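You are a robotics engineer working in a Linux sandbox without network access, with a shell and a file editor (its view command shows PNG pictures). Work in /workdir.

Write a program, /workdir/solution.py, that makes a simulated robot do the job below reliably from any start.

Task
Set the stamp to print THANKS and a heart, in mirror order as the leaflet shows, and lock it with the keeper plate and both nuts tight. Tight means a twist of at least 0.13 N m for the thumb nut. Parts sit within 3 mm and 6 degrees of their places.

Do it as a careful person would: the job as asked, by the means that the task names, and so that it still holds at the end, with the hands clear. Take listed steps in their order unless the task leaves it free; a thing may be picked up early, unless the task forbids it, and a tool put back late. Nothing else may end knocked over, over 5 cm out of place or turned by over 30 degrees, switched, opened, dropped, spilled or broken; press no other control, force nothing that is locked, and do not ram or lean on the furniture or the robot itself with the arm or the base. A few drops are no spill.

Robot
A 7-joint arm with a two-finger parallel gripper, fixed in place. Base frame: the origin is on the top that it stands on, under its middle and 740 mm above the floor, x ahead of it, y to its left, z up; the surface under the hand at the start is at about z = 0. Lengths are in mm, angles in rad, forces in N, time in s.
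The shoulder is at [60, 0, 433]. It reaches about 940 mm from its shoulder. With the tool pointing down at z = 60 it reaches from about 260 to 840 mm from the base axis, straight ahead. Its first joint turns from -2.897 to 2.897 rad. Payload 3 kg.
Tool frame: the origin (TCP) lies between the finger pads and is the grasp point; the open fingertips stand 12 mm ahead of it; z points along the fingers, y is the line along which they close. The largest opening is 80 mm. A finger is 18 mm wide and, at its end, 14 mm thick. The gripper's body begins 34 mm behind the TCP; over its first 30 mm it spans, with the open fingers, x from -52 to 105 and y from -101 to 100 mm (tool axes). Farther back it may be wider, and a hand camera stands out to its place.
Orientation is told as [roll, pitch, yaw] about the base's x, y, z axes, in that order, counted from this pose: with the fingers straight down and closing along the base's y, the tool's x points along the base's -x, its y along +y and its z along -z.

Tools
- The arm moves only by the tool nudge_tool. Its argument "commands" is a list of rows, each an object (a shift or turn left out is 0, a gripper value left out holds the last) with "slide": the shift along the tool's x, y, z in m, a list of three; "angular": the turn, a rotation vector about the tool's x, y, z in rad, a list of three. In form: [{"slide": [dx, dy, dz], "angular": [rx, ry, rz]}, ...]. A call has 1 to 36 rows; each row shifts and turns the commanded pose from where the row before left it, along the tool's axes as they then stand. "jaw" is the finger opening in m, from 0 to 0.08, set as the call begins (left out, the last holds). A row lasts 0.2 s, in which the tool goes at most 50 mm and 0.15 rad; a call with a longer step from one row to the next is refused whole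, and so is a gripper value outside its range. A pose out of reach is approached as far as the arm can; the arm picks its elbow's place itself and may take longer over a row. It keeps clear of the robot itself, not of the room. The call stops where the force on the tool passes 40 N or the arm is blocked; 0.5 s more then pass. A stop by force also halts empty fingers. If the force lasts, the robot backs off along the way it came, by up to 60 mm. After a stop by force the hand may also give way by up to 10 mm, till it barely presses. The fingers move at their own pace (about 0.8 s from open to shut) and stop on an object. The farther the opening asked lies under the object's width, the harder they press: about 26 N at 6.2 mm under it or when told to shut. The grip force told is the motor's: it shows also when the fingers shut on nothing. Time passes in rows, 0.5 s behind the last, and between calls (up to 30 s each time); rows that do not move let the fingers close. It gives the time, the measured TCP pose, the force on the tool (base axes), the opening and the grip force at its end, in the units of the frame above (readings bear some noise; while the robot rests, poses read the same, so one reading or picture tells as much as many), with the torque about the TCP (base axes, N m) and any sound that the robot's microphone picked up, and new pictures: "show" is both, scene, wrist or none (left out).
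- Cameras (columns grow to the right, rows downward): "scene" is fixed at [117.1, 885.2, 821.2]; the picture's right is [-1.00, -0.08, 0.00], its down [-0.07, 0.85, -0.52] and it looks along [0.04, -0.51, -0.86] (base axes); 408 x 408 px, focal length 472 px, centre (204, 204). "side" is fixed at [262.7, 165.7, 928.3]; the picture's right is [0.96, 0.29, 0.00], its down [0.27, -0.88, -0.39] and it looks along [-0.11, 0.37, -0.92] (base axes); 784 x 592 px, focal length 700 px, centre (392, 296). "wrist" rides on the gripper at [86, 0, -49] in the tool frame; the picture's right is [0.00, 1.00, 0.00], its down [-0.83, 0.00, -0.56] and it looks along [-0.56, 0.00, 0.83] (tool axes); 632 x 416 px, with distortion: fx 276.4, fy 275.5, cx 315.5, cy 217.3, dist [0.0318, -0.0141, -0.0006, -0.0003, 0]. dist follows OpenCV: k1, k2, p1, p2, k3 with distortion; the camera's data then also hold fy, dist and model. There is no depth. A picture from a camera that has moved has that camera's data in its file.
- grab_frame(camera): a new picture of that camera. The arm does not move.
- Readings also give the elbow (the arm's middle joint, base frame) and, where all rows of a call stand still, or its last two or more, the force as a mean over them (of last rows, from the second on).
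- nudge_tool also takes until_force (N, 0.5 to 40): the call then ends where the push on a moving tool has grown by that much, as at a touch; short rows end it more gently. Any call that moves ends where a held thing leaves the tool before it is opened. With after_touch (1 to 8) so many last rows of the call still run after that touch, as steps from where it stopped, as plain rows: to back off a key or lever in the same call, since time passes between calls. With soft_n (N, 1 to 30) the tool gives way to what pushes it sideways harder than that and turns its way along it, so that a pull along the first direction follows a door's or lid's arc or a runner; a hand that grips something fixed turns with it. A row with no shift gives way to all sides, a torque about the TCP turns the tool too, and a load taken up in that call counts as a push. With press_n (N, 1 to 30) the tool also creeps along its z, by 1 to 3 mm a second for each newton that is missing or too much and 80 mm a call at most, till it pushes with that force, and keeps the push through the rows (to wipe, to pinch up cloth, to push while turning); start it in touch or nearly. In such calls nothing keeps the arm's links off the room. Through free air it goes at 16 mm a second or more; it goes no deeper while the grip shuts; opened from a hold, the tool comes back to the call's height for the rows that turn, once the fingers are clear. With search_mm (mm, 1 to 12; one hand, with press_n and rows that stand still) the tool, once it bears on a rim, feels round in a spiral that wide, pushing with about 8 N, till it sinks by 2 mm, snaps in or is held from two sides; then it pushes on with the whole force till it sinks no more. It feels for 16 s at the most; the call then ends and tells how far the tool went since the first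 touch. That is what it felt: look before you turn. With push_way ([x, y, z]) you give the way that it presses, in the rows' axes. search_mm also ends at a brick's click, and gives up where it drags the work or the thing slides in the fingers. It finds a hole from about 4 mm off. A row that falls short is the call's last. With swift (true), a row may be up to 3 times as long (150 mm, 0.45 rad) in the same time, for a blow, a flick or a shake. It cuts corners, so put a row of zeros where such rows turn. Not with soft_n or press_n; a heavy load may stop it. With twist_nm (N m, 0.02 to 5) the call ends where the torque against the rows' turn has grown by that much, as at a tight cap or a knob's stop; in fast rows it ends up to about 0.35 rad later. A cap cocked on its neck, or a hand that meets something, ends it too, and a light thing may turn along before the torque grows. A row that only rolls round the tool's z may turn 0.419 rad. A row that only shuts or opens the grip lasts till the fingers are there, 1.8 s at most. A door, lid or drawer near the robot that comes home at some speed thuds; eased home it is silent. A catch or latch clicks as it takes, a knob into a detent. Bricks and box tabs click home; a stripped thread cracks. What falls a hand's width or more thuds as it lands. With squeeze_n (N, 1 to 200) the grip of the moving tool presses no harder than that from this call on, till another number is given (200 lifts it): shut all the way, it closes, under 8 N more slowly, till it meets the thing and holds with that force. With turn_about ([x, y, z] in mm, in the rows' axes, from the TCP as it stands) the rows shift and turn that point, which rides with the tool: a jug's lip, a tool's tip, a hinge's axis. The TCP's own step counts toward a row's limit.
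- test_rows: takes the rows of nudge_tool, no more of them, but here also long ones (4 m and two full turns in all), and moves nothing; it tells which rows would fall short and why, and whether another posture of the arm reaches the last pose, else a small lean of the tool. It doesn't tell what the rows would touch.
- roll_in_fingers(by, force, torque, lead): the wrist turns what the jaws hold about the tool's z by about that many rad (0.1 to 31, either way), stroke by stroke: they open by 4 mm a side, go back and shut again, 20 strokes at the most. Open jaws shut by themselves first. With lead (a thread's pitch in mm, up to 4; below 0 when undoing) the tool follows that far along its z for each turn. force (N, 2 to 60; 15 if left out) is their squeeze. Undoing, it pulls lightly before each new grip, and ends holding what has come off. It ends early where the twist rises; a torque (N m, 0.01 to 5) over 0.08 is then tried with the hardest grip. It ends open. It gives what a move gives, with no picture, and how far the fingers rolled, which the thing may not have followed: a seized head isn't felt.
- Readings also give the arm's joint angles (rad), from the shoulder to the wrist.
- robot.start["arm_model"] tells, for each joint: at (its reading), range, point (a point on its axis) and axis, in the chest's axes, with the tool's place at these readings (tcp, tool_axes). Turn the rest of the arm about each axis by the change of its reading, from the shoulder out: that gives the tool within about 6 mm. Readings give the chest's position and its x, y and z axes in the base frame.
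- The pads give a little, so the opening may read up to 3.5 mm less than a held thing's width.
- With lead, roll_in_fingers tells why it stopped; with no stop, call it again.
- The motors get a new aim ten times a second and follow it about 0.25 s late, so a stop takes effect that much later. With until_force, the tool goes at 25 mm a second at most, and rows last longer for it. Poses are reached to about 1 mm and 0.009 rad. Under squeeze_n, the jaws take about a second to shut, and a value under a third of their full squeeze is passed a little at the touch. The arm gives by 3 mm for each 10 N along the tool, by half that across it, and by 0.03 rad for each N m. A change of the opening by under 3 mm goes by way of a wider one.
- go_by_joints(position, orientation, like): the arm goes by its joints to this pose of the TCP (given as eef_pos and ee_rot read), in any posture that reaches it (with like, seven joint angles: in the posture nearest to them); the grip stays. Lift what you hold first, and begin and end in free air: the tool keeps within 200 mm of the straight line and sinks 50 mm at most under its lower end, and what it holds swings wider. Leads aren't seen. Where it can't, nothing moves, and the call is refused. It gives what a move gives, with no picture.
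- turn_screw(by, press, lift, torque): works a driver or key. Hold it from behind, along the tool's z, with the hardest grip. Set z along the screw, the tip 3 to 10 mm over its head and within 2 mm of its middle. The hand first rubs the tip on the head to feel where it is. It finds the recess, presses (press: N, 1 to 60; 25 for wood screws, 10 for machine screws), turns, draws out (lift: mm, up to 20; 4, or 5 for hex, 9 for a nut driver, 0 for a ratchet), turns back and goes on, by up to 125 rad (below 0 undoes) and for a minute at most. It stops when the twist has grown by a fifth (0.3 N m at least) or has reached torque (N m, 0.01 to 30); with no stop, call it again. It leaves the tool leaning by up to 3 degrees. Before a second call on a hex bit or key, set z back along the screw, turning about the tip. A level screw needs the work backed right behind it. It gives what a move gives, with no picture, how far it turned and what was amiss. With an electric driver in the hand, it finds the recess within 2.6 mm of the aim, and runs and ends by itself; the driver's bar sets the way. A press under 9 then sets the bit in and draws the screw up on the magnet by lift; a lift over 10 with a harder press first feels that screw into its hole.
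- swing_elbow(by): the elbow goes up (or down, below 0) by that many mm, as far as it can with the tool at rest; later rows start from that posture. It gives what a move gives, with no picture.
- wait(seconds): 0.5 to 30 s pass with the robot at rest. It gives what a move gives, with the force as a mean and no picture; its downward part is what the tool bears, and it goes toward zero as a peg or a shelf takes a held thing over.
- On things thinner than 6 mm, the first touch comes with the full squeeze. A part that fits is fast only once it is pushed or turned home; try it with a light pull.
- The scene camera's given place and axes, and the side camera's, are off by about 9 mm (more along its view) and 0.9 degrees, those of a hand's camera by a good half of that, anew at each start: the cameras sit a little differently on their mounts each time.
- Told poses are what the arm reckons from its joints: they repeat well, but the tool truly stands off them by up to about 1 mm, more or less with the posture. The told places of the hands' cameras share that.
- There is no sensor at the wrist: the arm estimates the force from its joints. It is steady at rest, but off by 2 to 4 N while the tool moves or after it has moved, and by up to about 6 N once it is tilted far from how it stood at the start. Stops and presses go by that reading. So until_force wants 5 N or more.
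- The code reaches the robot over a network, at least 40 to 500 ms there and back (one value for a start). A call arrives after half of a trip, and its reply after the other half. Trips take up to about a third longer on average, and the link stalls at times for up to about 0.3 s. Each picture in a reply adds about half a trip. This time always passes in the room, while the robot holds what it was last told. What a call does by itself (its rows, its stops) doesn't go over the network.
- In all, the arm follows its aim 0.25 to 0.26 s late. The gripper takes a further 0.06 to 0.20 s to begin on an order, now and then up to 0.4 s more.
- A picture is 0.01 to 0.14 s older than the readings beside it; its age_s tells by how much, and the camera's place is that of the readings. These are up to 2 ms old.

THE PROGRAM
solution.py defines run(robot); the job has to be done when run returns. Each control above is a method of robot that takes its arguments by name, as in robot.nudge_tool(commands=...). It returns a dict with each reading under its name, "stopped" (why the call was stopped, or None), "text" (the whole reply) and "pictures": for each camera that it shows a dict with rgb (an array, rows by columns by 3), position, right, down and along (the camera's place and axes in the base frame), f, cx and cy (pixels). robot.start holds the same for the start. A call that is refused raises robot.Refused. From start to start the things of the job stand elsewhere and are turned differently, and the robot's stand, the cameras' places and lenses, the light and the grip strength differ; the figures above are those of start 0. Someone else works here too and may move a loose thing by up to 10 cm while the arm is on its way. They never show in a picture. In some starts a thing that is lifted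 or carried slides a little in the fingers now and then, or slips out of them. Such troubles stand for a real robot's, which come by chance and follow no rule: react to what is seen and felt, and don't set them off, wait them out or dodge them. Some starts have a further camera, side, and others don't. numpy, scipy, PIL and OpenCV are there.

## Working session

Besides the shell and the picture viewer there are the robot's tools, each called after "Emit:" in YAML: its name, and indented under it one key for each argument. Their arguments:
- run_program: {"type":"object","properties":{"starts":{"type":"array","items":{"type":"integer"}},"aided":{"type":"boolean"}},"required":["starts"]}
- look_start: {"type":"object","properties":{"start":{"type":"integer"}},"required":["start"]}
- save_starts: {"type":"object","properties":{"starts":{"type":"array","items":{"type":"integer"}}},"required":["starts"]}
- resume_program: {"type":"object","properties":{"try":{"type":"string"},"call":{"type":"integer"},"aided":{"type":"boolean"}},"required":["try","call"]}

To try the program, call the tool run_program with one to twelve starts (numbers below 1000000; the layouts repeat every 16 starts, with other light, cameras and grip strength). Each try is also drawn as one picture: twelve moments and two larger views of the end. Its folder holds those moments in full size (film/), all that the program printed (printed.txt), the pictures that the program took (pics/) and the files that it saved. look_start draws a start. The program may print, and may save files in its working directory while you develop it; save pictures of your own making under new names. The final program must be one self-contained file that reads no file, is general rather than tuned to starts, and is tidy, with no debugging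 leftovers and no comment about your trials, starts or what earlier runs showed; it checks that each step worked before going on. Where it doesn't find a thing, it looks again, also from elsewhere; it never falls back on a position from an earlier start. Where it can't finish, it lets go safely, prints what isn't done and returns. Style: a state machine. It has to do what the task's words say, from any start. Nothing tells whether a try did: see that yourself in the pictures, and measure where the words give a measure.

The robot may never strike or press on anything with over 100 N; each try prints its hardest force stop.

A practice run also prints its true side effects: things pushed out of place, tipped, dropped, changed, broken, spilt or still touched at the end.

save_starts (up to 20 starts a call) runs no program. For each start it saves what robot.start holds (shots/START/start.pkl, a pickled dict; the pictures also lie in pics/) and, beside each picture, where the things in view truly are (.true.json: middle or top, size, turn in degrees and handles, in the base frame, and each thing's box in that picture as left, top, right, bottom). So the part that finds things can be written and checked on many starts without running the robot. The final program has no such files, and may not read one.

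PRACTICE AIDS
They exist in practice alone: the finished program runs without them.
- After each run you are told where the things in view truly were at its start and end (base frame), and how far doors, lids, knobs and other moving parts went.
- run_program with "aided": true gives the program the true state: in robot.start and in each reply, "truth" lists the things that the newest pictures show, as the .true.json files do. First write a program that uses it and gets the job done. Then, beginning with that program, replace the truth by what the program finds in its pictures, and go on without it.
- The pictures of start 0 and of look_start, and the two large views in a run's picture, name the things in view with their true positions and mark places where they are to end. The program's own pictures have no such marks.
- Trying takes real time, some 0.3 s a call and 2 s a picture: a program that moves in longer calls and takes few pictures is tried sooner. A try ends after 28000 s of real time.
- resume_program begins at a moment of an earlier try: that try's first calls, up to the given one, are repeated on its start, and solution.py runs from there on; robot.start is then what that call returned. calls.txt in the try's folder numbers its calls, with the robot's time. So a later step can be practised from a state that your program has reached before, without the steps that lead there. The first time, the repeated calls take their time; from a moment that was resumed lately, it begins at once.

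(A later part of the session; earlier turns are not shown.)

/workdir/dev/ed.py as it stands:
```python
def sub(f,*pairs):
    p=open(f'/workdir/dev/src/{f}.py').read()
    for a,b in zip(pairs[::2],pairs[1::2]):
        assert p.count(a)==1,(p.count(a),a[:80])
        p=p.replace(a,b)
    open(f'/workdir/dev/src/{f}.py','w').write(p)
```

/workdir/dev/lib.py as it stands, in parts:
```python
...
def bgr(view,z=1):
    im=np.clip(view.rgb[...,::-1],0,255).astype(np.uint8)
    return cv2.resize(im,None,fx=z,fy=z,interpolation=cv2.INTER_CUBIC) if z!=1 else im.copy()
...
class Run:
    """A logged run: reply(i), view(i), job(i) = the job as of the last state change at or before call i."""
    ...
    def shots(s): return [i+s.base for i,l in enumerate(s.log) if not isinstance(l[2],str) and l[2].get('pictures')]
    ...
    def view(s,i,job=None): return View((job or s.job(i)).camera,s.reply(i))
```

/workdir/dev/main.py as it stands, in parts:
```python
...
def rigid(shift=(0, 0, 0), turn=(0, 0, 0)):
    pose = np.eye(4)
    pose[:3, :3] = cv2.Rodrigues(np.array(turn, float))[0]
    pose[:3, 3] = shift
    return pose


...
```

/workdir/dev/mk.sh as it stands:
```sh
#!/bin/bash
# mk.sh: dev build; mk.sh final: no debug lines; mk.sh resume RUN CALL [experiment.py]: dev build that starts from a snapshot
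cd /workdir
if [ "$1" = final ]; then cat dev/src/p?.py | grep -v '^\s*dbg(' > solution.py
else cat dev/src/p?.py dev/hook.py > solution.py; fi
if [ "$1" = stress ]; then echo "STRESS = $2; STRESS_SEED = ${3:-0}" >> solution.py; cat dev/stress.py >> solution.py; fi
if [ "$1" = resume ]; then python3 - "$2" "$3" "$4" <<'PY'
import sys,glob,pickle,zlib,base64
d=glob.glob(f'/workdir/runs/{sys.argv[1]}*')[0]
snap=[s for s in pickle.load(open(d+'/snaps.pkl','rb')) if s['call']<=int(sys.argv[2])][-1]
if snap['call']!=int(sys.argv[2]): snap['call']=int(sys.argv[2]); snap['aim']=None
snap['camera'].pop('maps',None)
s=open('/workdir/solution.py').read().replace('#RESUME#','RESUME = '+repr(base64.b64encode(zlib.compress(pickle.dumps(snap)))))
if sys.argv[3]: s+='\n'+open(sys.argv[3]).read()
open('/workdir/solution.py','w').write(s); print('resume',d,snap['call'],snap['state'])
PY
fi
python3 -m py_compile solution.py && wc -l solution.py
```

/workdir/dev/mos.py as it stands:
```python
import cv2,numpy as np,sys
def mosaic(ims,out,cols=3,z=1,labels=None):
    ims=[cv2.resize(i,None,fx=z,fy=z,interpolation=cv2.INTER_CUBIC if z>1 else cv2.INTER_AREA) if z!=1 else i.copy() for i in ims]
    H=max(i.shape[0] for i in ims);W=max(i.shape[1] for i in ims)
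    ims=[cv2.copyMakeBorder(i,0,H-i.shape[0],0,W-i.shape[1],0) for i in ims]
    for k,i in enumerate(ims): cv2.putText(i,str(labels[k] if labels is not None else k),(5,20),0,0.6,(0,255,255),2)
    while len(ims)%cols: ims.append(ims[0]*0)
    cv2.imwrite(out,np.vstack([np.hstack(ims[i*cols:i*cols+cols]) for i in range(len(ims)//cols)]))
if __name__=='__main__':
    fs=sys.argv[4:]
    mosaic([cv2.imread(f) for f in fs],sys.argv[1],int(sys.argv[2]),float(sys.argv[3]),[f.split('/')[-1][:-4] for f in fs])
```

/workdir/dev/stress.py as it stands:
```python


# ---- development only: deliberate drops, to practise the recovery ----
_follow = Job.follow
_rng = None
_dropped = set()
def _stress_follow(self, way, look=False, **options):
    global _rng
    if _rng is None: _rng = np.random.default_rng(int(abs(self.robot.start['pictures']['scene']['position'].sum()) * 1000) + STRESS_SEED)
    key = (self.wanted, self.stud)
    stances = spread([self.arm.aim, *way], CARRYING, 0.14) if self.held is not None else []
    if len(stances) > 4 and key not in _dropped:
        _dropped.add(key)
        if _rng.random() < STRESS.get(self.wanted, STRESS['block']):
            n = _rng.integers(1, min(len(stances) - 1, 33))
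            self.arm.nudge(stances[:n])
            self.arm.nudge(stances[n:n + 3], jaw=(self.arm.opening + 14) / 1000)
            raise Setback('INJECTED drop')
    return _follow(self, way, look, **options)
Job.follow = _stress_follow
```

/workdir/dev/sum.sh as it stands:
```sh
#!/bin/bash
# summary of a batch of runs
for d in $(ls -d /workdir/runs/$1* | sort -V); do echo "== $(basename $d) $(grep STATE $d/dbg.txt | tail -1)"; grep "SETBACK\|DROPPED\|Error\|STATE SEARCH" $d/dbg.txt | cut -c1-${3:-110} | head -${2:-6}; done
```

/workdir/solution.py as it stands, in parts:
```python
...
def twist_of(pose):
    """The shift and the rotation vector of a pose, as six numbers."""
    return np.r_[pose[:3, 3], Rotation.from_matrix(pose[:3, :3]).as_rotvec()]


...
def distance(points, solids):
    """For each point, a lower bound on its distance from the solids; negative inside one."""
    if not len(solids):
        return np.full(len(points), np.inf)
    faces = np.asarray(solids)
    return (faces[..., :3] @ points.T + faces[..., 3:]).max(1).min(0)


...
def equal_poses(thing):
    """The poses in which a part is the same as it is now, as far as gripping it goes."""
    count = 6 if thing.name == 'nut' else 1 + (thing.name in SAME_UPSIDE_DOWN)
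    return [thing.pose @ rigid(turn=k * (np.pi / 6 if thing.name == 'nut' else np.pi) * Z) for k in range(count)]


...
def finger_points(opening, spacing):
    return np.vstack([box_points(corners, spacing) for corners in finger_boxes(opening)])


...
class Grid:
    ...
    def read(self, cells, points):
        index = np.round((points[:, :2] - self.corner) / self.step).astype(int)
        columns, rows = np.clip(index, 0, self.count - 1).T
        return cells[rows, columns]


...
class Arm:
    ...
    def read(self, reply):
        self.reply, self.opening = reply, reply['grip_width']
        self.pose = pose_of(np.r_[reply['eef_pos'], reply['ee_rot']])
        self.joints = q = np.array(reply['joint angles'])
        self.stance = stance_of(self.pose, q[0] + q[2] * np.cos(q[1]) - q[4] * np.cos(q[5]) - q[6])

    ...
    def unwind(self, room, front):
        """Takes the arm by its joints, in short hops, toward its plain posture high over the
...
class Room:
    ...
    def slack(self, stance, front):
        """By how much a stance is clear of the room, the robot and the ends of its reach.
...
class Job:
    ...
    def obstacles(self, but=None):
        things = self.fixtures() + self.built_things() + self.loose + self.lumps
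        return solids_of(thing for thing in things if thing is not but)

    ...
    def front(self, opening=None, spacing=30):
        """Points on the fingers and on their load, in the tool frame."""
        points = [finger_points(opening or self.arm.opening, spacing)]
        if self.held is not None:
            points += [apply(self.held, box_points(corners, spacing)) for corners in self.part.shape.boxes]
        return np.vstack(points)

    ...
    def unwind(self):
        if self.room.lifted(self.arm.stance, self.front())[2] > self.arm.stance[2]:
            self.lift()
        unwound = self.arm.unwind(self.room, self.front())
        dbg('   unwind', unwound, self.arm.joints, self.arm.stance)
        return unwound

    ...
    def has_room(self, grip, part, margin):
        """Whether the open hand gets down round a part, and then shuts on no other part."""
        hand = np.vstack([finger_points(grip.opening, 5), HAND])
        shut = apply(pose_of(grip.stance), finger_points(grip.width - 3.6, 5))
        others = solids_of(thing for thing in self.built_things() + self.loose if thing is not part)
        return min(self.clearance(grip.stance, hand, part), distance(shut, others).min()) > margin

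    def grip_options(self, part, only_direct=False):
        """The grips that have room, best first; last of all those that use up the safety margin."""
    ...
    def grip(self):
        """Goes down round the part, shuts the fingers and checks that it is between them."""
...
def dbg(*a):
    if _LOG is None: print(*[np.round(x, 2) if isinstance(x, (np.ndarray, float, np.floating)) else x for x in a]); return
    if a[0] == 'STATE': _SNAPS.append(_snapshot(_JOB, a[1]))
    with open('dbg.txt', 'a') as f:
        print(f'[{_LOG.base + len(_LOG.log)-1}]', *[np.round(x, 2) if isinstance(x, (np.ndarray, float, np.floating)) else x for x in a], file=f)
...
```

```bash
cd /workdir; grep -h "twist" runs/032_*/dbg.txt | cut -c1-260; awk 'length>110{print FILENAME": "FNR": "length}' dev/src/p?.py | wc -l; grep -v '^\s*dbg(' -h dev/src/p?.py | awk 'length>110' | wc -l;  grep -v '^\s*dbg(' -h dev/src/p?.py | awk 'length>120'; python3 -m pyflakes --version; python3 -m pycodestyle --version
```

```text
[313]    twist 0.06 [0.3  0.2  0.15] [20.9 20.9 20.9 20.2 19.8 19.8 19.8 19.8 20.2 20.9 20.9 20.9 20.9 20.5 19.8 19.8 20.5 20.9 20.9 21.2 20.9 20.5 19.8 19.8 20.5] 0.17
[451]    twist 0.1 [0.24 0.23 0.13] [20.5 20.5 20.9 21.2 20.9 20.9 20.2 19.8 19.8 20.2 20.5 20.9 21.2 20.9 20.9 20.2 19.8 20.2 20.5 20.9 21.2 20.9 20.9 20.2 19.8 20.2] 0.1
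[344]    twist 0.14 [0.26 0.28 0.09] [20.9 20.6 20.  19.7 19.7 19.7 19.7 20.1 20.6 20.9 21.  20.9 20.5 20.  19.7 20.1 20.6 20.9 21.  20.9 20.5 19.9 19.7 20.1] 0.14
[496]    twist 0.18 [0.34] [20.8 20.9 21.  20.9 20.6 20.  19.7 19.7 19.9 20.4 20.8 21.  21.  20.7 20.2 19.7 19.9 20.4 20.8 21.  21.  20.7 20.2 19.7 19.9 20.5 20.8 21.  20.9 20.7 20.2 19.7 19.9 20.5 20.9 21.  20.9 20.6 20.2
[536]    twist 0.13 [0.34 0.36 0.46] [19.4 19.8 20.4 20.7 20.8 20.6 20.4 19.7 19.4 19.9 20.4 20.7 20.8 20.6 20.4 19.6 19.4 19.9] 0.17
[304]    twist -0.2 [0.3  0.25 0.35] [20.7 20.7 20.9 21.1 20.9 20.6 20.1 19.7 19.7 20.2 20.6 20.9 21.1 20.9 20.6 20.1 19.7 20.2 20.7 20.9 21.1 20.9 20.6 20.1 19.7 20.2] 0.13
[438]    twist -0.16 [0.09 0.34 0.05] [21.1 21.1 20.9 20.7 20.2 19.7 19.7 19.7 20.2 20.7 20.9 21.1 20.7 20.4 19.7 19.7 20.2 20.7 21.1 21.1 20.7 20.4 19.7 19.7 20.2] 0.13
[343]    twist 0.03 [0.35 0.37 0.32] [20.8 20.8 20.8 20.8 20.8 20.  19.6 19.6 19.6 20.  20.8 20.8 20.8 20.8 20.4 20.  19.6 20.  20.8 20.8 20.8 20.8 20.4 20.  19.6 20. ] 0.24
[501]    twist 0.07 [0.42 0.24 0.27] [20.  20.  20.4 20.8 20.8 20.8 20.8 20.  19.6 19.6 20.  20.8 20.8 20.8 20.8 20.4 19.6 19.6 20.  20.4 20.8 20.8 20.8 20.  19.6 19.6 20. ] 0.24
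[370]    twist 0.06 [0.18] [20.8 20.4 19.8 19.6 19.6 19.6 19.6 20.4 20.8 21.  21.  20.6 20.4 19.6 19.8 20.4 20.8 21.  21.  20.6 20.4 19.6 19.8 20.4 20.8 21.  20.8 20.6 20.2 19.6 19.8 20.4 20.8 21.  20.8 20.6 20.2 19.6 19.8
[407]    twist 0.06 [0.18 0.32 0.37] [20.6 20.8 21.  20.8 20.4 20.  19.6 20.  20.6 20.8 21.  20.8 20.4 19.8 19.6 20. ] 0.18
[578]    twist 0.07 [0.2  0.48 0.38] [20.6 20.8 21.  20.8 20.6 20.  19.6 19.6 19.8 20.4 20.8 21.  20.8 20.6 20.  19.6 19.8 20.4 20.8 21.  20.8 20.6 20.  19.6 20.  20.4 20.8 21.  20.8 20.6 19.8 19.4 19.6 20.2 20.6 20.8 20.6 20.4 19.8
[380]    twist -0.16 [] [21.  21.  20.8 20.2 19.8 19.8 19.8 19.8 20.  20.5 20.8 21.  20.8 20.5 20.  19.8 20.  20.5 20.8 21.  20.8 20.5 20.  19.8 20.  20.5 20.8 21.  20.8 20.5 20.  19.8 20.  20.5 20.8 21.  20.8 20.5 20.
[429]    twist -0.14 [0.32 0.33 0.3 ] [19.8 20.2 20.8 21.  21.  20.8 20.2 19.8 19.8 20.2 20.8 21.  21.  20.8 20.2 19.8 19.8 20.2 20.8 21.  21.  20.8 20.2 19.8 19.8 20.2] 0.19
[595]    twist -0.16 [0.19 0.33 0.28] [20.  20.  20.  20.5 21.  21.  20.8 20.5 20.  19.8 20.2 20.5 21.  21.  20.8 20.5 19.8 19.8 20.2] 0.15
[386]    twist -0.04 [0.22] [19.7 19.7 19.7 19.7 19.9 20.4 20.9 21.1 20.9 20.6 19.9 19.7 19.9 20.4 20.9 21.1 20.9 20.6 19.9 19.7 19.9 20.6 20.9 21.1 20.9 20.4 19.9 19.7 19.9 20.6 20.9 21.1 20.9 20.4 19.9 19.7 20.2] 0.2
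[417]    twist -0.09 [0.22 0.39 0.24] [20.9 20.6 20.4 19.7 19.7 20.4 20.6 21.1 21.1 20.6 20.4 19.7 19.7 20.4] 0.21
[567]    twist -0.06 [0.3  0.09 0.18] [21.1 20.9 20.6 20.2 19.7 19.7 19.7 19.9 20.6 20.9 21.1 20.9 20.4 19.9 19.7 20.2 20.6 20.9 21.1 20.9 20.4 19.9 19.7 20.2 20.6 20.9 21.1 20.9 20.4 19.9 19.7 20.2] 0.2
[347]    twist 0.02 [ 0.18  0.15 -0.02] [21.  21.  21.  20.7 20.2 19.9 19.9 19.9 20.4 21.  21.  21.  21.  20.4 19.9 19.9 20.4 21.  21.  21.  21.  20.4 19.9 19.9 20.7] 0.17
[517]    twist 0.03 [0.18 0.08 0.31] [21.  21.  20.7 20.4 19.9 19.9 19.9 20.2 20.7 21.  21.3 21.  20.7 20.2 19.9 20.2 20.7 21.  21.3 21.  20.7 20.2 19.9 20.2] 0.1
50
40
                    and self.room.slack(now.stance, self.front()) > min(self.room.slack(grip.stance, self.front()), 0) - 4:
python3.13: No module named pyflakes
python3.13: No module named pycodestyle
```

```bash
cd /workdir/dev; cat ed.py; python3 - <<'E'
from ed import sub
sub('p4', """        unwound = self.arm.unwind(self.room, self.front())
        dbg('   unwind', unwound, self.arm.joints, self.arm.stance)
        return unwound
""", """        dbg('   unwind', self.arm.joints, self.arm.stance)
        return self.arm.unwind(self.room, self.front())
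""")
sub('p4', """        if 'out of reach' in self.trouble:
            self.unwind()""", """        if 'out of reach' in self.trouble or "robot's body" in self.trouble:
            self.unwind()""")
sub('p4', "        return distance(points, self.obstacles(but)).min()", "        return distance(points, self.obstacles(but)).min(initial=np.inf)")
sub('p4', "            slack = self.room.slack(stance, self.front(35))", "            slack = self.room.slack(stance, finger_points(35, 30))")
sub('p4', """            held, self.held = self.held, None
            handy = tilt > 0.75 or any(self.grip_options(stood, only_direct=True))
            self.held = held
            if handy:
                yield stance""", """            if tilt > 0.75 or any(self.grip_options(stood, only_direct=True)):
                yield stance""")
sub('p4', """        for pose in equal_poses(part):
            moved, now = twist_of(inv(grip.pose) @ pose), replace(grip, pose=pose)
            if norm(moved[:3]) < 10 and norm(moved[3:]) < 0.2 and self.has_room(now, part, 0.8) \\
                    and self.room.slack(now.stance, self.front()) > min(self.room.slack(grip.stance, self.front()), 0) - 4:
""", """        floor = min(self.room.slack(grip.stance, self.front()), 0) - 4
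        for pose in equal_poses(part):
            moved, now = twist_of(inv(grip.pose) @ pose), replace(grip, pose=pose)
            if norm(moved[:3]) < 10 and norm(moved[3:]) < 0.2 and self.has_room(now, part, 0.8) \\
                    and self.room.slack(now.stance, self.front()) > floor:
""")
sub('p4', """            except (Setback, self.robot.Refused) as trouble:
                print(f'{state.name} ({self.wanted}): {trouble}')""", """            except (Setback, self.robot.Refused, np.linalg.LinAlgError) as trouble:
                print(f'Setback in {state.name}: {trouble}')""")
E
cd /workdir; dev/mk.sh final; python3 - <<'E'
import ast,re,collections
src=open('/workdir/solution.py').read(); t=ast.parse(src)
loads=collections.Counter()
for n in ast.walk(t):
    if isinstance(n,ast.Name) and isinstance(n.ctx,ast.Load): loads[n.id]+=1
    if isinstance(n,ast.Attribute) and isinstance(n.ctx,ast.Load): loads[n.attr]+=1
for n in ast.walk(t):
    if isinstance(n,(ast.FunctionDef,ast.ClassDef)) and not loads[n.name] and not n.name.startswith('__'): print('def',n.name)
    if isinstance(n,ast.Attribute) and isinstance(n.ctx,ast.Store) and not loads[n.attr]: print('attr',n.attr)
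    if isinstance(n,(ast.Import,ast.ImportFrom)):
        for a in n.names:
            if not loads[a.asname or a.name]: print('import',a.name)
for n in t.body:
    if isinstance(n,ast.Assign):
        for m in ast.walk(n):
            if isinstance(m,ast.Name) and isinstance(m.ctx,ast.Store) and not loads[m.id]: print('global',m.id)
for f in ast.walk(t):
    if isinstance(f,ast.FunctionDef):
        L={m.id for m in ast.walk(f) if isinstance(m,ast.Name) and isinstance(m.ctx,ast.Load)}
        S={m.id for m in ast.walk(f) if isinstance(m,ast.Name) and isinstance(m.ctx,ast.Store)}|{a.arg for a in f.args.args}
        u=S-L-{'_','self'}
        if u: print('local',f.name,u)
# defaults never overridden
print([l for l in src.splitlines() if len(l)>120 or l!=l.rstrip()])
print(re.findall(r'(?i)\b(dbg|debug|trial run|start \d+|todo)\b',src))
E
```

```text
def sub(f,*pairs):
    p=open(f'/workdir/dev/src/{f}.py').read()
    for a,b in zip(pairs[::2],pairs[1::2]):
        assert p.count(a)==1,(p.count(a),a[:80])
        p=p.replace(a,b)
    open(f'/workdir/dev/src/{f}.py','w').write(p)
2210 solution.py
def survey
def choose
def search
def examine
def find_plate
def approach
def put_aside
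def set_block
def set_plate
def set_nut
def run_down
def tighten
def inspect
def recover
def give_up
[]
[]
```

```bash
cd /workdir; dev/mk.sh
```

```text
2304 solution.py
```

Emit:
run_program:
  starts: [54,55,56,57,58,59,60,61,62,63]

```text
start 54: the program ran to its end; ended at 649 s after 440 calls; force stops 0; side effects: none; picture: runs/033_start54/film.png
truly, at the start (base frame, mm): stamp frame middle [57.0, 458.0, 14.0], turned 45.0 degrees; letter t block middle [-158.0, 398.0, 13.0], turned 99.0 degrees; letter h block middle [222.0, 343.0, 13.0], turned 30.0 degrees; letter a block middle [-44.0, 515.0, 13.0], turned 155.0 degrees; letter n block middle [330.0, 586.0, 13.0], turned 2.0 degrees; letter k block middle [-80.0, 335.0, 13.0], turned 58.0 degrees; letter s block middle [120.0, 626.0, 13.0], turned -179.0 degrees; heart block middle [-110.0, 475.0, 13.0], turned 102.0 degrees; keeper plate middle [131.0, 420.0, 15.0], turned 45.0 degrees; thumb nut middle [7.0, 541.0, 6.0], turned -58.0 degrees; thumb nut middle [199.0, 587.0, 6.0], turned 75.0 degrees; plate rest middle [131.0, 420.0, 6.0], turned 45.0 degrees
truly, at the end (base frame, mm): stamp frame middle [57.0, 457.0, 14.0], turned 45.0 degrees; letter t block middle [96.0, 496.0, 21.0], turned 45.0 degrees; letter h block middle [83.0, 483.0, 21.0], turned 45.0 degrees; letter a block middle [71.0, 470.0, 21.0], turned 45.0 degrees; letter n block middle [58.0, 458.0, 21.0], turned 45.0 degrees; letter k block middle [45.0, 445.0, 21.0], turned 45.0 degrees; letter s block middle [32.0, 432.0, 21.0], turned -134.0 degrees; heart block middle [18.0, 418.0, 21.0], turned 45.0 degrees; keeper plate middle [57.0, 457.0, 16.0], turned 45.0 degrees; thumb nut middle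 [127.0, 528.0, 24.0], turned -79.0 degrees; thumb nut middle [-13.0, 385.0, 24.0], turned 62.0 degrees; plate rest middle [130.0, 420.0, 6.0], turned 45.0 degrees; leaflet middle [-122.0, 684.0, 133.0], turned 46.0 degrees; low diamond tile middle [-183.0, 240.0, 7.0], turned 38.0 degrees; tall diamond tile middle [-127.0, 183.0, 11.0], turned 47.0 degrees; tall diamond tile middle [-240.0, 296.0, 11.0], turned 50.0 degrees
Twist on the first nut: about 0.35 N m
Twist on the second nut: about 0.30 N m
The stamp is set and locked.

start 55: the program ran to its end; ended at 864 s after 529 calls; force stops 0; side effects: none; picture: runs/033_start55/film.png
truly, at the start (base frame, mm): stamp frame middle [107.0, 461.0, 14.0], turned 48.0 degrees; letter t block middle [-32.0, 365.0, 13.0], turned 96.0 degrees; letter h block middle [238.0, 661.0, 13.0], turned -145.0 degrees; letter a block middle [72.0, 539.0, 13.0], turned -39.0 degrees; letter n block middle [251.0, 501.0, 13.0], turned -158.0 degrees; letter k block middle [-118.0, 401.0, 13.0], turned -119.0 degrees; letter s block middle [306.0, 353.0, 13.0], turned -81.0 degrees; heart block middle [-117.0, 295.0, 13.0], turned 151.0 degrees; keeper plate middle [87.0, 309.0, 15.0], turned 46.0 degrees; thumb nut middle [118.0, 611.0, 6.0], turned 161.0 degrees; thumb nut middle [216.0, 619.0, 6.0], turned -131.0 degrees; plate rest middle [87.0, 309.0, 6.0], turned 46.0 degrees; leaflet middle [-22.0, 674.0, 133.0], turned 41.0 degrees; low diamond tile middle [-148.0, 204.0, 7.0], turned 38.0 degrees; tall diamond tile middle [-204.0, 261.0, 11.0], turned 50.0 degrees; low diamond tile middle [-275.0, 190.0, 7.0], turned 48.0 degrees
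truly, at the end (base frame, mm): stamp frame middle [109.0, 461.0, 14.0], turned 48.0 degrees; letter t block middle [145.0, 502.0, 21.0], turned 48.0 degrees; letter h block middle [133.0, 489.0, 21.0], turned 48.0 degrees; letter a block middle [121.0, 476.0, 21.0], turned 48.0 degrees; letter n block middle [110.0, 462.0, 21.0], turned -132.0 degrees; letter k block middle [98.0, 449.0, 21.0], turned 48.0 degrees; letter s block middle [86.0, 435.0, 21.0], turned -132.0 degrees; heart block middle [73.0, 421.0, 21.0], turned 48.0 degrees; keeper plate middle [109.0, 461.0, 16.0], turned 49.0 degrees; thumb nut middle [43.0, 386.0, 24.0], turned 106.0 degrees; thumb nut middle [176.0, 536.0, 24.0], turned -144.0 degrees; plate rest middle [87.0, 309.0, 6.0], turned 46.0 degrees; leaflet middle [-22.0, 674.0, 133.0], turned 41.0 degrees; low diamond tile middle [-148.0, 204.0, 7.0], turned 38.0 degrees; tall diamond tile middle [-204.0, 261.0, 11.0], turned 50.0 degrees; tall diamond tile middle [-91.0, 148.0, 11.0], turned 47.0 degrees
Twist on the first nut: about 0.26 N m
Twist on the second nut: about 0.28 N m
The stamp is set and locked.

start 56: the program ran to its end; ended at 924 s after 494 calls; force stops 0; side effects: none; picture: runs/033_start56/film.png
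truly, at the start (base frame, mm): stamp frame middle [612.0, 248.0, 14.0], turned -6.0 degrees; letter t block middle [430.0, 338.0, 13.0], turned 90.0 degrees; letter h block middle [698.0, 31.0, 13.0], turned 109.0 degrees; letter a block middle [299.0, 401.0, 13.0], turned -107.0 degrees; letter n block middle [732.0, 95.0, 13.0], turned 44.0 degrees; letter k block middle [641.0, 336.0, 13.0], turned -108.0 degrees; letter s block middle [809.0, 295.0, 13.0], turned 6.0 degrees; heart block middle [516.0, 357.0, 13.0], turned 107.0 degrees; keeper plate middle [571.0, 136.0, 15.0], turned 4.0 degrees; thumb nut middle [372.0, 198.0, 6.0], turned -18.0 degrees; thumb nut middle [855.0, 254.0, 6.0], turned -32.0 degrees; plate rest middle [571.0, 136.0, 6.0], turned 4.0 degrees; tall diamond tile middle [240.0, 169.0, 11.0], turned 2.0 degrees
truly, at the end (base frame, mm): stamp frame middle [612.0, 248.0, 14.0], turned -7.0 degrees; letter t block middle [667.0, 242.0, 21.0], turned -7.0 degrees; letter h block middle [649.0, 244.0, 21.0], turned -7.0 degrees; letter a block middle [631.0, 246.0, 21.0], turned -7.0 degrees; letter n block middle [613.0, 248.0, 21.0], turned -7.0 degrees; letter k block middle [595.0, 250.0, 21.0], turned -7.0 degrees; letter s block middle [577.0, 253.0, 21.0], turned -7.0 degrees; heart block middle [558.0, 255.0, 21.0], turned -7.0 degrees; keeper plate middle [612.0, 248.0, 16.0], turned -7.0 degrees; thumb nut middle [513.0, 260.0, 24.0], turned -37.0 degrees; thumb nut middle [711.0, 236.0, 24.0], turned -142.0 degrees; plate rest middle [571.0, 136.0, 6.0], turned 4.0 degrees; leaflet middle [626.0, 493.0, 133.0], turned 2.0 degrees; low diamond tile middle [240.0, 249.0, 7.0], turned -7.0 degrees; tall diamond tile middle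 [240.0, 169.0, 11.0], turned 2.0 degrees; tall diamond tile middle [240.0, 329.0, 11.0], turned 5.0 degrees
Twist on the first nut: about 0.27 N m
Twist on the second nut: about 0.25 N m
The stamp is set and locked.

start 57: the program ran to its end; ended at 1021 s after 564 calls; force stops 0; side effects: none; picture: runs/033_start57/film.png
truly, at the start (base frame, mm): stamp frame middle [305.0, -310.0, 14.0], turned -88.0 degrees; letter t block middle [352.0, -109.0, 13.0], turned -157.0 degrees; letter h block middle [400.0, -267.0, 13.0], turned 148.0 degrees; letter a block middle [393.0, -165.0, 13.0], turned -130.0 degrees; letter n block middle [224.0, -472.0, 13.0], turned -142.0 degrees; letter k block middle [445.0, 14.0, 13.0], turned 101.0 degrees; letter s block middle [74.0, -325.0, 13.0], turned -26.0 degrees; heart block middle [378.0, -446.0, 13.0], turned -53.0 degrees; keeper plate middle [198.0, -280.0, 15.0], turned -80.0 degrees; thumb nut middle [96.0, -239.0, 6.0], turned -87.0 degrees; thumb nut middle [379.0, -573.0, 6.0], turned -161.0 degrees; plate rest middle [198.0, -280.0, 6.0], turned -80.0 degrees; leaflet middle [533.0, -332.0, 133.0], turned -90.0 degrees
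truly, at the end (base frame, mm): stamp frame middle [304.0, -310.0, 14.0], turned -88.0 degrees; letter t block middle [307.0, -365.0, 21.0], turned -88.0 degrees; letter h block middle [306.0, -347.0, 21.0], turned -88.0 degrees; letter a block middle [305.0, -329.0, 21.0], turned -88.0 degrees; letter n block middle [305.0, -311.0, 21.0], turned -88.0 degrees; letter k block middle [304.0, -293.0, 21.0], turned -88.0 degrees; letter s block middle [303.0, -275.0, 21.0], turned 92.0 degrees; heart block middle [302.0, -257.0, 21.0], turned -88.0 degrees; keeper plate middle [305.0, -309.0, 16.0], turned -88.0 degrees; thumb nut middle [300.0, -210.0, 24.0], turned -90.0 degrees; thumb nut middle [308.0, -410.0, 24.0], turned 180.0 degrees; plate rest middle [198.0, -280.0, 6.0], turned -80.0 degrees; leaflet middle [533.0, -332.0, 133.0], turned -90.0 degrees; low diamond tile middle [299.0, 60.0, 7.0], turned -97.0 degrees; tall diamond tile middle [379.0, 60.0, 11.0], turned -85.0 degrees; tall diamond tile middle [219.0, 60.0, 11.0], turned -88.0 degrees
Twist on the first nut: about 0.30 N m
Twist on the second nut: about 0.23 N m
The stamp is set and locked.

start 58: the program ran to its end; ended at 787 s after 494 calls; force stops 0; side effects: none; picture: runs/033_start58/film.png
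truly, at the start (base frame, mm): stamp frame middle [507.0, 265.0, 14.0], turned -5.0 degrees; letter t block middle [294.0, 367.0, 13.0], turned 177.0 degrees; letter h block middle [734.0, 171.0, 13.0], turned 153.0 degrees; letter a block middle [317.0, 212.0, 13.0], turned 15.0 degrees; letter n block middle [709.0, 103.0, 13.0], turned 29.0 degrees; letter k block middle [478.0, 378.0, 13.0], turned 110.0 degrees; letter s block middle [618.0, 378.0, 13.0], turned -137.0 degrees; heart block middle [426.0, 353.0, 13.0], turned 125.0 degrees; keeper plate middle [465.0, 108.0, 15.0], turned -22.0 degrees; thumb nut middle [309.0, 87.0, 6.0], turned -8.0 degrees; thumb nut middle [621.0, 161.0, 6.0], turned 171.0 degrees; plate rest middle [465.0, 108.0, 6.0], turned -22.0 degrees
truly, at the end (base frame, mm): stamp frame middle [508.0, 265.0, 14.0], turned -6.0 degrees; letter t block middle [562.0, 259.0, 21.0], turned -6.0 degrees; letter h block middle [545.0, 261.0, 21.0], turned -6.0 degrees; letter a block middle [527.0, 263.0, 21.0], turned -6.0 degrees; letter n block middle [509.0, 265.0, 21.0], turned -6.0 degrees; letter k block middle [491.0, 267.0, 21.0], turned -6.0 degrees; letter s block middle [473.0, 269.0, 21.0], turned 174.0 degrees; heart block middle [454.0, 271.0, 21.0], turned -6.0 degrees; keeper plate middle [507.0, 265.0, 16.0], turned -6.0 degrees; thumb nut middle [409.0, 276.0, 24.0], turned -8.0 degrees; thumb nut middle [607.0, 254.0, 24.0], turned 167.0 degrees; plate rest middle [465.0, 107.0, 6.0], turned -22.0 degrees; leaflet middle [469.0, 526.0, 133.0], turned -1.0 degrees
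Twist on the first nut: about 0.23 N m
Twist on the second nut: about 0.26 N m
The stamp is set and locked.

start 59: the program ran to its end; ended at 736 s after 457 calls; force stops 0; side effects: none; picture: runs/033_start59/film.png
truly, at the start (base frame, mm): stamp frame middle [549.0, 304.0, 14.0], turned -5.0 degrees; letter t block middle [451.0, 405.0, 13.0], turned -64.0 degrees; letter h block middle [763.0, 226.0, 13.0], turned -68.0 degrees; letter a block middle [505.0, 380.0, 13.0], turned -71.0 degrees; letter n block middle [821.0, 291.0, 13.0], turned 45.0 degrees; letter k block middle [388.0, 310.0, 13.0], turned -37.0 degrees; letter s block middle [685.0, 28.0, 13.0], turned 51.0 degrees; heart block middle [276.0, 357.0, 13.0], turned 95.0 degrees; keeper plate middle [550.0, 187.0, 15.0], turned -4.0 degrees; thumb nut middle [349.0, 190.0, 6.0], turned -1.0 degrees; thumb nut middle [721.0, 345.0, 6.0], turned -130.0 degrees
truly, at the end (base frame, mm): stamp frame middle [549.0, 305.0, 14.0], turned -6.0 degrees; letter t block middle [604.0, 299.0, 21.0], turned -6.0 degrees; letter h block middle [586.0, 301.0, 21.0], turned 174.0 degrees; letter a block middle [568.0, 303.0, 21.0], turned -6.0 degrees; letter n block middle [550.0, 305.0, 21.0], turned 174.0 degrees; letter k block middle [532.0, 307.0, 21.0], turned -6.0 degrees; letter s block middle [515.0, 309.0, 21.0], turned -6.0 degrees; heart block middle [496.0, 310.0, 21.0], turned -6.0 degrees; keeper plate middle [550.0, 305.0, 16.0], turned -6.0 degrees; thumb nut middle [450.0, 314.0, 24.0], turned -14.0 degrees; thumb nut middle [649.0, 295.0, 24.0], turned -129.0 degrees; plate rest middle [550.0, 188.0, 6.0], turned -4.0 degrees; leaflet middle [571.0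, 563.0, 133.0], turned -1.0 degrees; low diamond tile middle [190.0, 299.0, 7.0], turned -7.0 degrees; tall diamond tile middle [190.0, 379.0, 11.0], turned 5.0 degrees; tall diamond tile middle [190.0, 219.0, 11.0], turned 2.0 degrees
Twist on the first nut: about 0.37 N m
Twist on the second nut: about 0.26 N m
The stamp is set and locked.

start 60: the program ran to its end; ended at 688 s after 456 calls; force stops 0; side effects: none; picture: runs/033_start60/film.png
truly, at the start (base frame, mm): stamp frame middle [217.0, 573.0, 14.0], turned 50.0 degrees; letter t block middle [111.0, 610.0, 13.0], turned -15.0 degrees; letter h block middle [558.0, 578.0, 13.0], turned 103.0 degrees; letter a block middle [39.0, 502.0, 13.0], turned 99.0 degrees; letter n block middle [435.0, 659.0, 13.0], turned -17.0 degrees; letter k block middle [66.0, 403.0, 13.0], turned 37.0 degrees; letter s block middle [370.0, 489.0, 13.0], turned -82.0 degrees; heart block middle [304.0, 725.0, 13.0], turned 76.0 degrees; keeper plate middle [309.0, 531.0, 15.0], turned 47.0 degrees; thumb nut middle [199.0, 379.0, 6.0], turned 39.0 degrees; thumb nut middle [487.0, 471.0, 6.0], turned -20.0 degrees; plate rest middle [309.0, 531.0, 6.0], turned 47.0 degrees; tall diamond tile middle [50.0, 289.0, 11.0], turned 47.0 degrees; low diamond tile middle [-6.0, 346.0, 7.0], turned 38.0 degrees; tall diamond tile middle [-63.0, 402.0, 11.0], turned 50.0 degrees; leaflet middle [48.0, 776.0, 133.0], turned 45.0 degrees
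truly, at the end (base frame, mm): stamp frame middle [218.0, 575.0, 14.0], turned 50.0 degrees; letter t block middle [253.0, 617.0, 21.0], turned 50.0 degrees; letter h block middle [241.0, 603.0, 21.0], turned -130.0 degrees; letter a block middle [230.0, 589.0, 21.0], turned 50.0 degrees; letter n block middle [218.0, 575.0, 21.0], turned -130.0 degrees; letter k block middle [207.0, 561.0, 21.0], turned 50.0 degrees; letter s block middle [195.0, 548.0, 21.0], turned -130.0 degrees; heart block middle [182.0, 533.0, 21.0], turned 50.0 degrees; keeper plate middle [217.0, 574.0, 16.0], turned 50.0 degrees; thumb nut middle [154.0, 498.0, 24.0], turned 8.0 degrees; thumb nut middle [282.0, 651.0, 24.0], turned -25.0 degrees; plate rest middle [309.0, 531.0, 6.0], turned 47.0 degrees; leaflet middle [48.0, 776.0, 133.0], turned 45.0 degrees; low diamond tile middle [-6.0, 346.0, 7.0], turned 38.0 degrees; tall diamond tile middle [50.0, 289.0, 11.0], turned 47.0 degrees; tall diamond tile middle [-63.0, 402.0, 11.0], turned 50.0 degrees
Twist on the first nut: about 0.20 N m
Twist on the second nut: about 0.28 N m
The stamp is set and locked.

start 61: the program ran to its end; ended at 786 s after 458 calls; force stops 0; side effects: none; picture: runs/033_start61/film.png
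truly, at the start (base frame, mm): stamp frame middle [506.0, 245.0, 14.0], turned 5.0 degrees; letter t block middle [355.0, 368.0, 13.0], turned 129.0 degrees; letter h block middle [700.0, 309.0, 13.0], turned -146.0 degrees; letter a block middle [444.0, 75.0, 13.0], turned 31.0 degrees; letter n block middle [791.0, 169.0, 13.0], turned 40.0 degrees; letter k block middle [518.0, 344.0, 13.0], turned -123.0 degrees; letter s block middle [614.0, 361.0, 13.0], turned 98.0 degrees; heart block middle [347.0, 289.0, 13.0], turned 78.0 degrees; keeper plate middle [490.0, 154.0, 15.0], turned 0.0 degrees; thumb nut middle [340.0, 240.0, 6.0], turned -133.0 degrees; thumb nut middle [681.0, 158.0, 6.0], turned -42.0 degrees; leaflet middle [436.0, 521.0, 133.0], turned 2.0 degrees; plate rest middle [490.0, 154.0, 6.0], turned 0.0 degrees
truly, at the end (base frame, mm): stamp frame middle [507.0, 247.0, 14.0], turned 4.0 degrees; letter t block middle [562.0, 251.0, 21.0], turned 4.0 degrees; letter h block middle [544.0, 249.0, 21.0], turned 4.0 degrees; letter a block middle [526.0, 248.0, 21.0], turned 4.0 degrees; letter n block middle [508.0, 247.0, 21.0], turned -176.0 degrees; letter k block middle [490.0, 246.0, 21.0], turned 4.0 degrees; letter s block middle [472.0, 245.0, 21.0], turned 4.0 degrees; heart block middle [453.0, 243.0, 21.0], turned 3.0 degrees; keeper plate middle [507.0, 247.0, 16.0], turned 4.0 degrees; thumb nut middle [407.0, 240.0, 24.0], turned -151.0 degrees; thumb nut middle [607.0, 253.0, 24.0], turned -63.0 degrees; plate rest middle [490.0, 153.0, 6.0], turned 0.0 degrees; leaflet middle [436.0, 521.0, 133.0], turned 2.0 degrees
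Twist on the first nut: about 0.27 N m
Twist on the second nut: about 0.30 N m
The stamp is set and locked.

start 62: the program ran to its end; ended at 859 s after 484 calls; force stops 0; side effects: none; picture: runs/033_start62/film.png
truly, at the start (base frame, mm): stamp frame middle [574.0, 249.0, 14.0], turned 5.0 degrees; letter t block middle [402.0, 267.0, 13.0], turned -155.0 degrees; letter h block middle [765.0, 193.0, 13.0], turned 61.0 degrees; letter a block middle [768.0, 135.0, 13.0], turned -125.0 degrees; letter n block middle [720.0, 97.0, 13.0], turned -161.0 degrees; letter k block middle [440.0, 348.0, 13.0], turned -114.0 degrees; letter s block middle [708.0, 155.0, 13.0], turned -167.0 degrees; heart block middle [344.0, 350.0, 13.0], turned 156.0 degrees; keeper plate middle [560.0, 116.0, 15.0], turned 2.0 degrees; thumb nut middle [357.0, 242.0, 6.0], turned -169.0 degrees; thumb nut middle [659.0, 325.0, 6.0], turned -122.0 degrees; plate rest middle [560.0, 116.0, 6.0], turned 2.0 degrees; tall diamond tile middle [240.0, 169.0, 11.0], turned 2.0 degrees
truly, at the end (base frame, mm): stamp frame middle [574.0, 249.0, 14.0], turned 5.0 degrees; letter t block middle [629.0, 254.0, 21.0], turned 5.0 degrees; letter h block middle [611.0, 252.0, 21.0], turned 5.0 degrees; letter a block middle [593.0, 251.0, 21.0], turned 5.0 degrees; letter n block middle [575.0, 249.0, 21.0], turned -175.0 degrees; letter k block middle [557.0, 248.0, 21.0], turned 5.0 degrees; letter s block middle [539.0, 246.0, 21.0], turned -175.0 degrees; heart block middle [520.0, 244.0, 21.0], turned 5.0 degrees; keeper plate middle [574.0, 249.0, 16.0], turned 5.0 degrees; thumb nut middle [474.0, 240.0, 24.0], turned 171.0 degrees; thumb nut middle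 [674.0, 257.0, 24.0], turned -176.0 degrees; plate rest middle [560.0, 116.0, 6.0], turned 2.0 degrees; leaflet middle [585.0, 495.0, 133.0], turned 1.0 degrees; low diamond tile middle [240.0, 249.0, 7.0], turned -7.0 degrees; tall diamond tile middle [240.0, 329.0, 11.0], turned 5.0 degrees; tall diamond tile middle [240.0, 169.0, 11.0], turned 2.0 degrees
Twist on the first nut: about 0.36 N m
Twist on the second nut: about 0.28 N m
The stamp is set and locked.

start 63: the program ran to its end; ended at 968 s after 521 calls; force stops 0; side effects: none; picture: runs/033_start63/film.png
truly, at the start (base frame, mm): stamp frame middle [415.0, -314.0, 14.0], turned 111.0 degrees; letter t block middle [278.0, 91.0, 13.0], turned 127.0 degrees; letter h block middle [266.0, -97.0, 13.0], turned 71.0 degrees; letter a block middle [412.0, 86.0, 13.0], turned -84.0 degrees; letter n block middle [383.0, 47.0, 13.0], turned 48.0 degrees; letter k block middle [447.0, 47.0, 13.0], turned -125.0 degrees; letter s block middle [612.0, -44.0, 13.0], turned -76.0 degrees; heart block middle [507.0, 85.0, 13.0], turned 46.0 degrees; keeper plate middle [324.0, -37.0, 15.0], turned -44.0 degrees; thumb nut middle [477.0, -84.0, 6.0], turned -114.0 degrees; thumb nut middle [439.0, -45.0, 6.0], turned -65.0 degrees; plate rest middle [324.0, -37.0, 6.0], turned -44.0 degrees; leaflet middle [656.0, 115.0, 133.0], turned -46.0 degrees
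truly, at the end (base frame, mm): stamp frame middle [418.0, -311.0, 14.0], turned 112.0 degrees; letter t block middle [439.0, -362.0, 21.0], turned -68.0 degrees; letter h block middle [432.0, -345.0, 21.0], turned -68.0 degrees; letter a block middle [425.0, -328.0, 21.0], turned -68.0 degrees; letter n block middle [418.0, -312.0, 21.0], turned 112.0 degrees; letter k block middle [411.0, -295.0, 21.0], turned -68.0 degrees; letter s block middle [405.0, -278.0, 21.0], turned 112.0 degrees; heart block middle [397.0, -260.0, 21.0], turned -68.0 degrees; keeper plate middle [418.0, -311.0, 16.0], turned -68.0 degrees; thumb nut middle [380.0, -219.0, 24.0], turned -117.0 degrees; thumb nut middle [456.0, -404.0, 24.0], turned -68.0 degrees; plate rest middle [323.0, -35.0, 6.0], turned -44.0 degrees
Setback in PUT_ASIDE: stopped in row 15: the held thing left the tool; the commanded pose is now the measured one
Twist on the first nut: about 0.25 N m
Twist on the second nut: about 0.18 N m
The stamp is set and locked.
```

View /workdir/runs/033_start63/film.png

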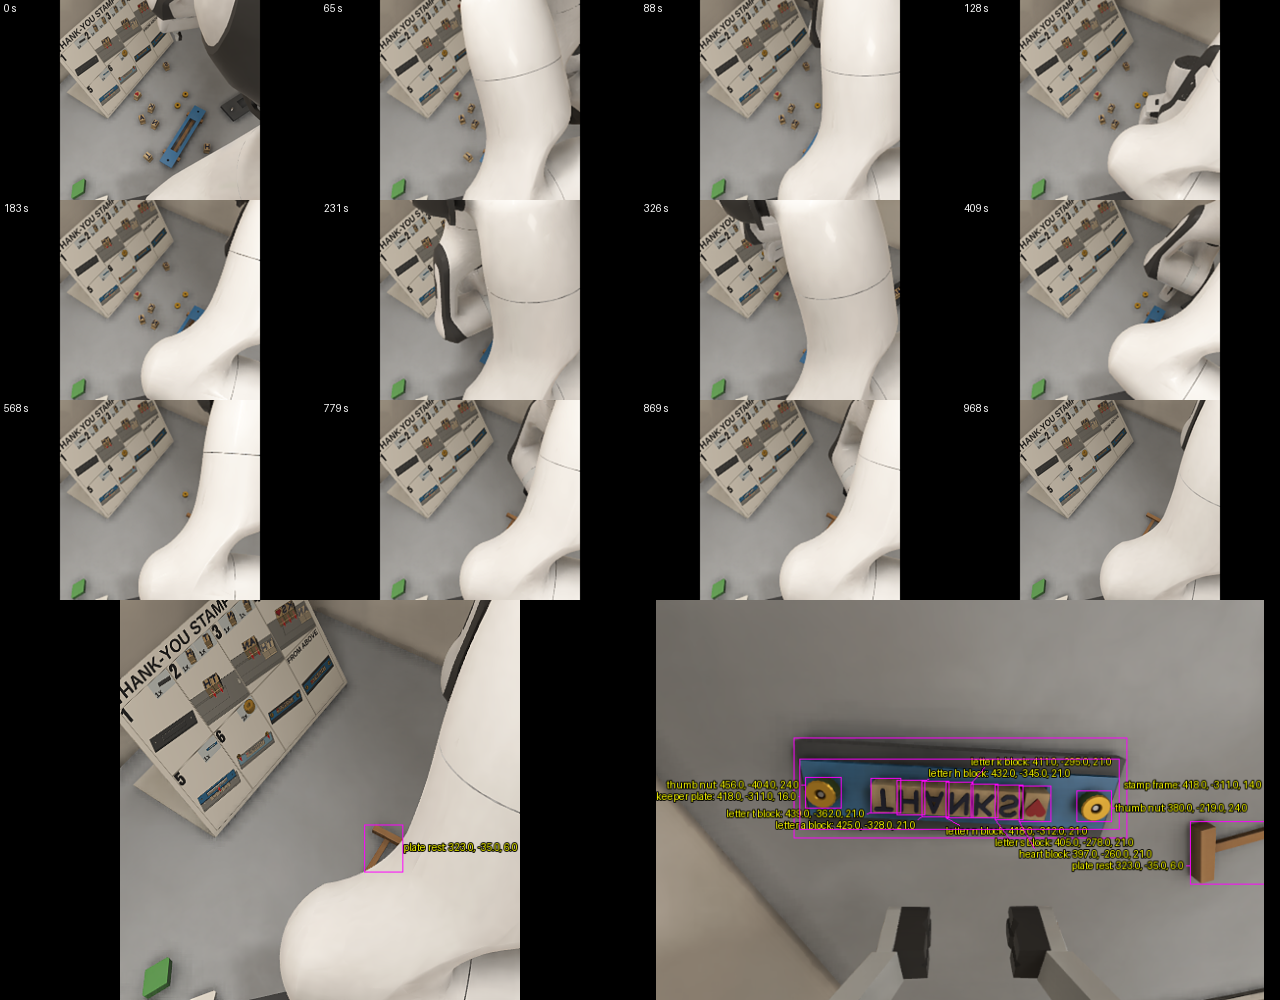

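```bash
cd /workdir/dev; cat show.py; grep -n "STATE CALIB\|mount\|STATE CHOOSE" ../runs/033_start63/dbg.txt | head -4; ls ../shots | head -30; ./sum.sh 033
```

```text
"""show.py RUN zoom cols call[:x,y,z[:half]] ... -> /tmp/a.png"""
from lib import *
R=Run(sys.argv[1]); z=float(sys.argv[2]); ims=[]
for a in sys.argv[4:]:
    p=a.split(':'); i=int(p[0]); v=R.view(i); im=bgr(v)
    if len(p)>1:
        u=v.project(np.array([eval(p[1])],float))[0]; h=int(p[2]) if len(p)>2 else 60
        im=cv2.getRectSubPix(im,(2*h,2*h),tuple(u.tolist()))
    im=cv2.resize(im,None,fx=z,fy=z,interpolation=cv2.INTER_CUBIC); cv2.putText(im,str(i),(3,14),0,.5,(0,255,255)); ims.append(im)
c=int(sys.argv[3]); H=max(i.shape[0] for i in ims); W=max(i.shape[1] for i in ims)
out=np.zeros((H*((len(ims)+c-1)//c),W*c,3),np.uint8)
for k,im in enumerate(ims): out[k//c*H:k//c*H+im.shape[0],k%c*W:k%c*W+im.shape[1]]=im
cv2.imwrite('/tmp/a.png',out); print(R.shots())
5:[7] STATE CALIBRATE None 16.2
6:[15]    mount [ 89.68  -6.28 -49.86] -0.05 7 [ 414.93 -314.     -0.05] 111.56
19:[15] STATE CHOOSE None 54.6
31:[27] STATE CHOOSE T 88.2
0
1
10
11
12
13
14
15
2
3
4
5
6
7
8
9
== 033_start54 [438] STATE INSPECT nut 647.2
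== 033_start55 [527] STATE INSPECT nut 861.9
== 033_start56 [492] STATE INSPECT nut 921.1
== 033_start57 [562] STATE INSPECT nut 1018.2
[385] STATE SEARCH nut 719.5
== 033_start58 [492] STATE INSPECT nut 785.4
== 033_start59 [455] STATE INSPECT nut 734.6
[79] STATE SEARCH N 153.1
[81] STATE SEARCH N 155.1
[83] STATE SEARCH N 158.2
== 033_start60 [454] STATE INSPECT nut 686.5
== 033_start61 [456] STATE INSPECT nut 783.4
== 033_start62 [482] STATE INSPECT nut 856.1
[107] STATE SEARCH K 218.2
== 033_start63 [519] STATE INSPECT nut 964.8
[55] SETBACK stopped in row 15: the held thing left the tool; the commanded pose is now the measured one
[56]    DROPPED [ 281.84 -289.5    21.67    1.  ]
```

```bash
cd /workdir/dev; python3 - <<'E'
from lib import *
R=Run('033_start63')
print(R.shots()[:14])
job=R.job(27)
rows=[]
for i in R.shots():
    if 8<=i<=15:
        v=R.view(i,job)
        # rectify the frame's top plane
        s=4; W,H=270*s,100*s
        P=job.frame.pose@rigid((-135,50,14))@np.diag([1/s,-1/s,1,1])
        w=v.camera.lens@(np.linalg.inv(v.pose)@P)[:3,[0,1,3]]
        im=cv2.warpPerspective(bgr(v),w,(W,H),flags=cv2.INTER_CUBIC|cv2.WARP_INVERSE_MAP)
        im=(255*(im/255.)**0.55).astype(np.uint8)
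        rows.append(cv2.resize(im,None,fx=.6,fy=.6,interpolation=cv2.INTER_AREA))
cv2.imwrite('/tmp/a.png',np.vstack([np.hstack(rows[:2]),np.hstack(rows[2:4])]))
E
```

```text
[0, 2, 3, 4, 5, 6, 7, 9, 11, 13, 15, 17, 27, 29]
```

View /tmp/a.png

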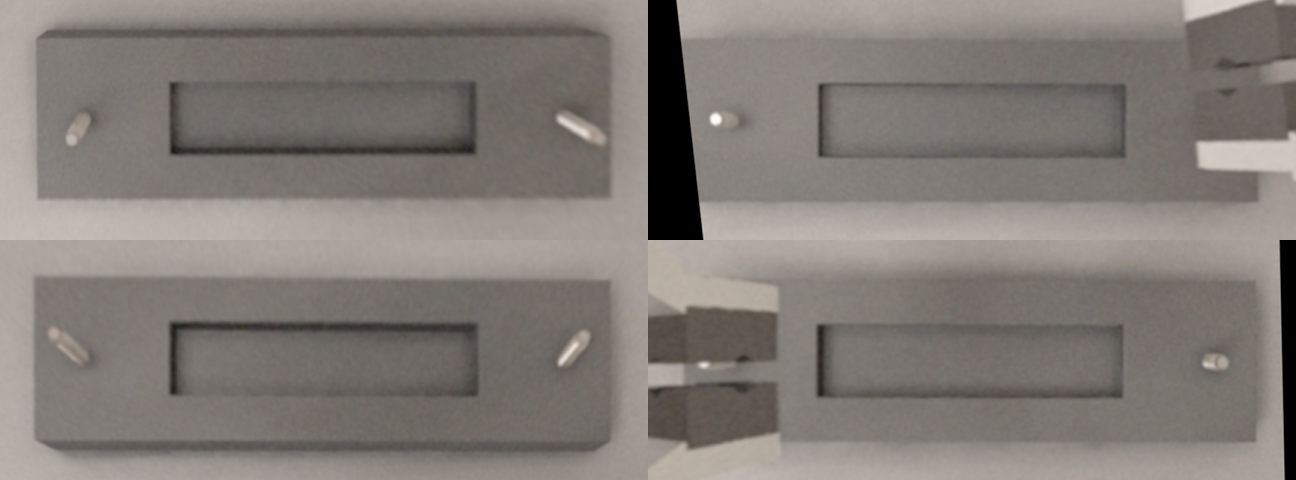

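```bash
cd /workdir; dev/mk.sh final; grep -c "dbg\|pickle\|open(" solution.py; tail -12 solution.py; md5sum solution.py; cp solution.py dev/final_v1.py
```

```text
2210 solution.py
0
                break
        self.arm.jaws(self.arm.opening + 10)
        self.draw_back(60)
        return State.END


def name_of(key):
    return {STUD_X: 'the first nut', -STUD_X: 'the second nut', 'plate': 'the plate'}.get(key, f'the {key} block')


def run(robot):
    Job(robot).run()
d441912805c3b2723135f6706ee0e033  solution.py
```

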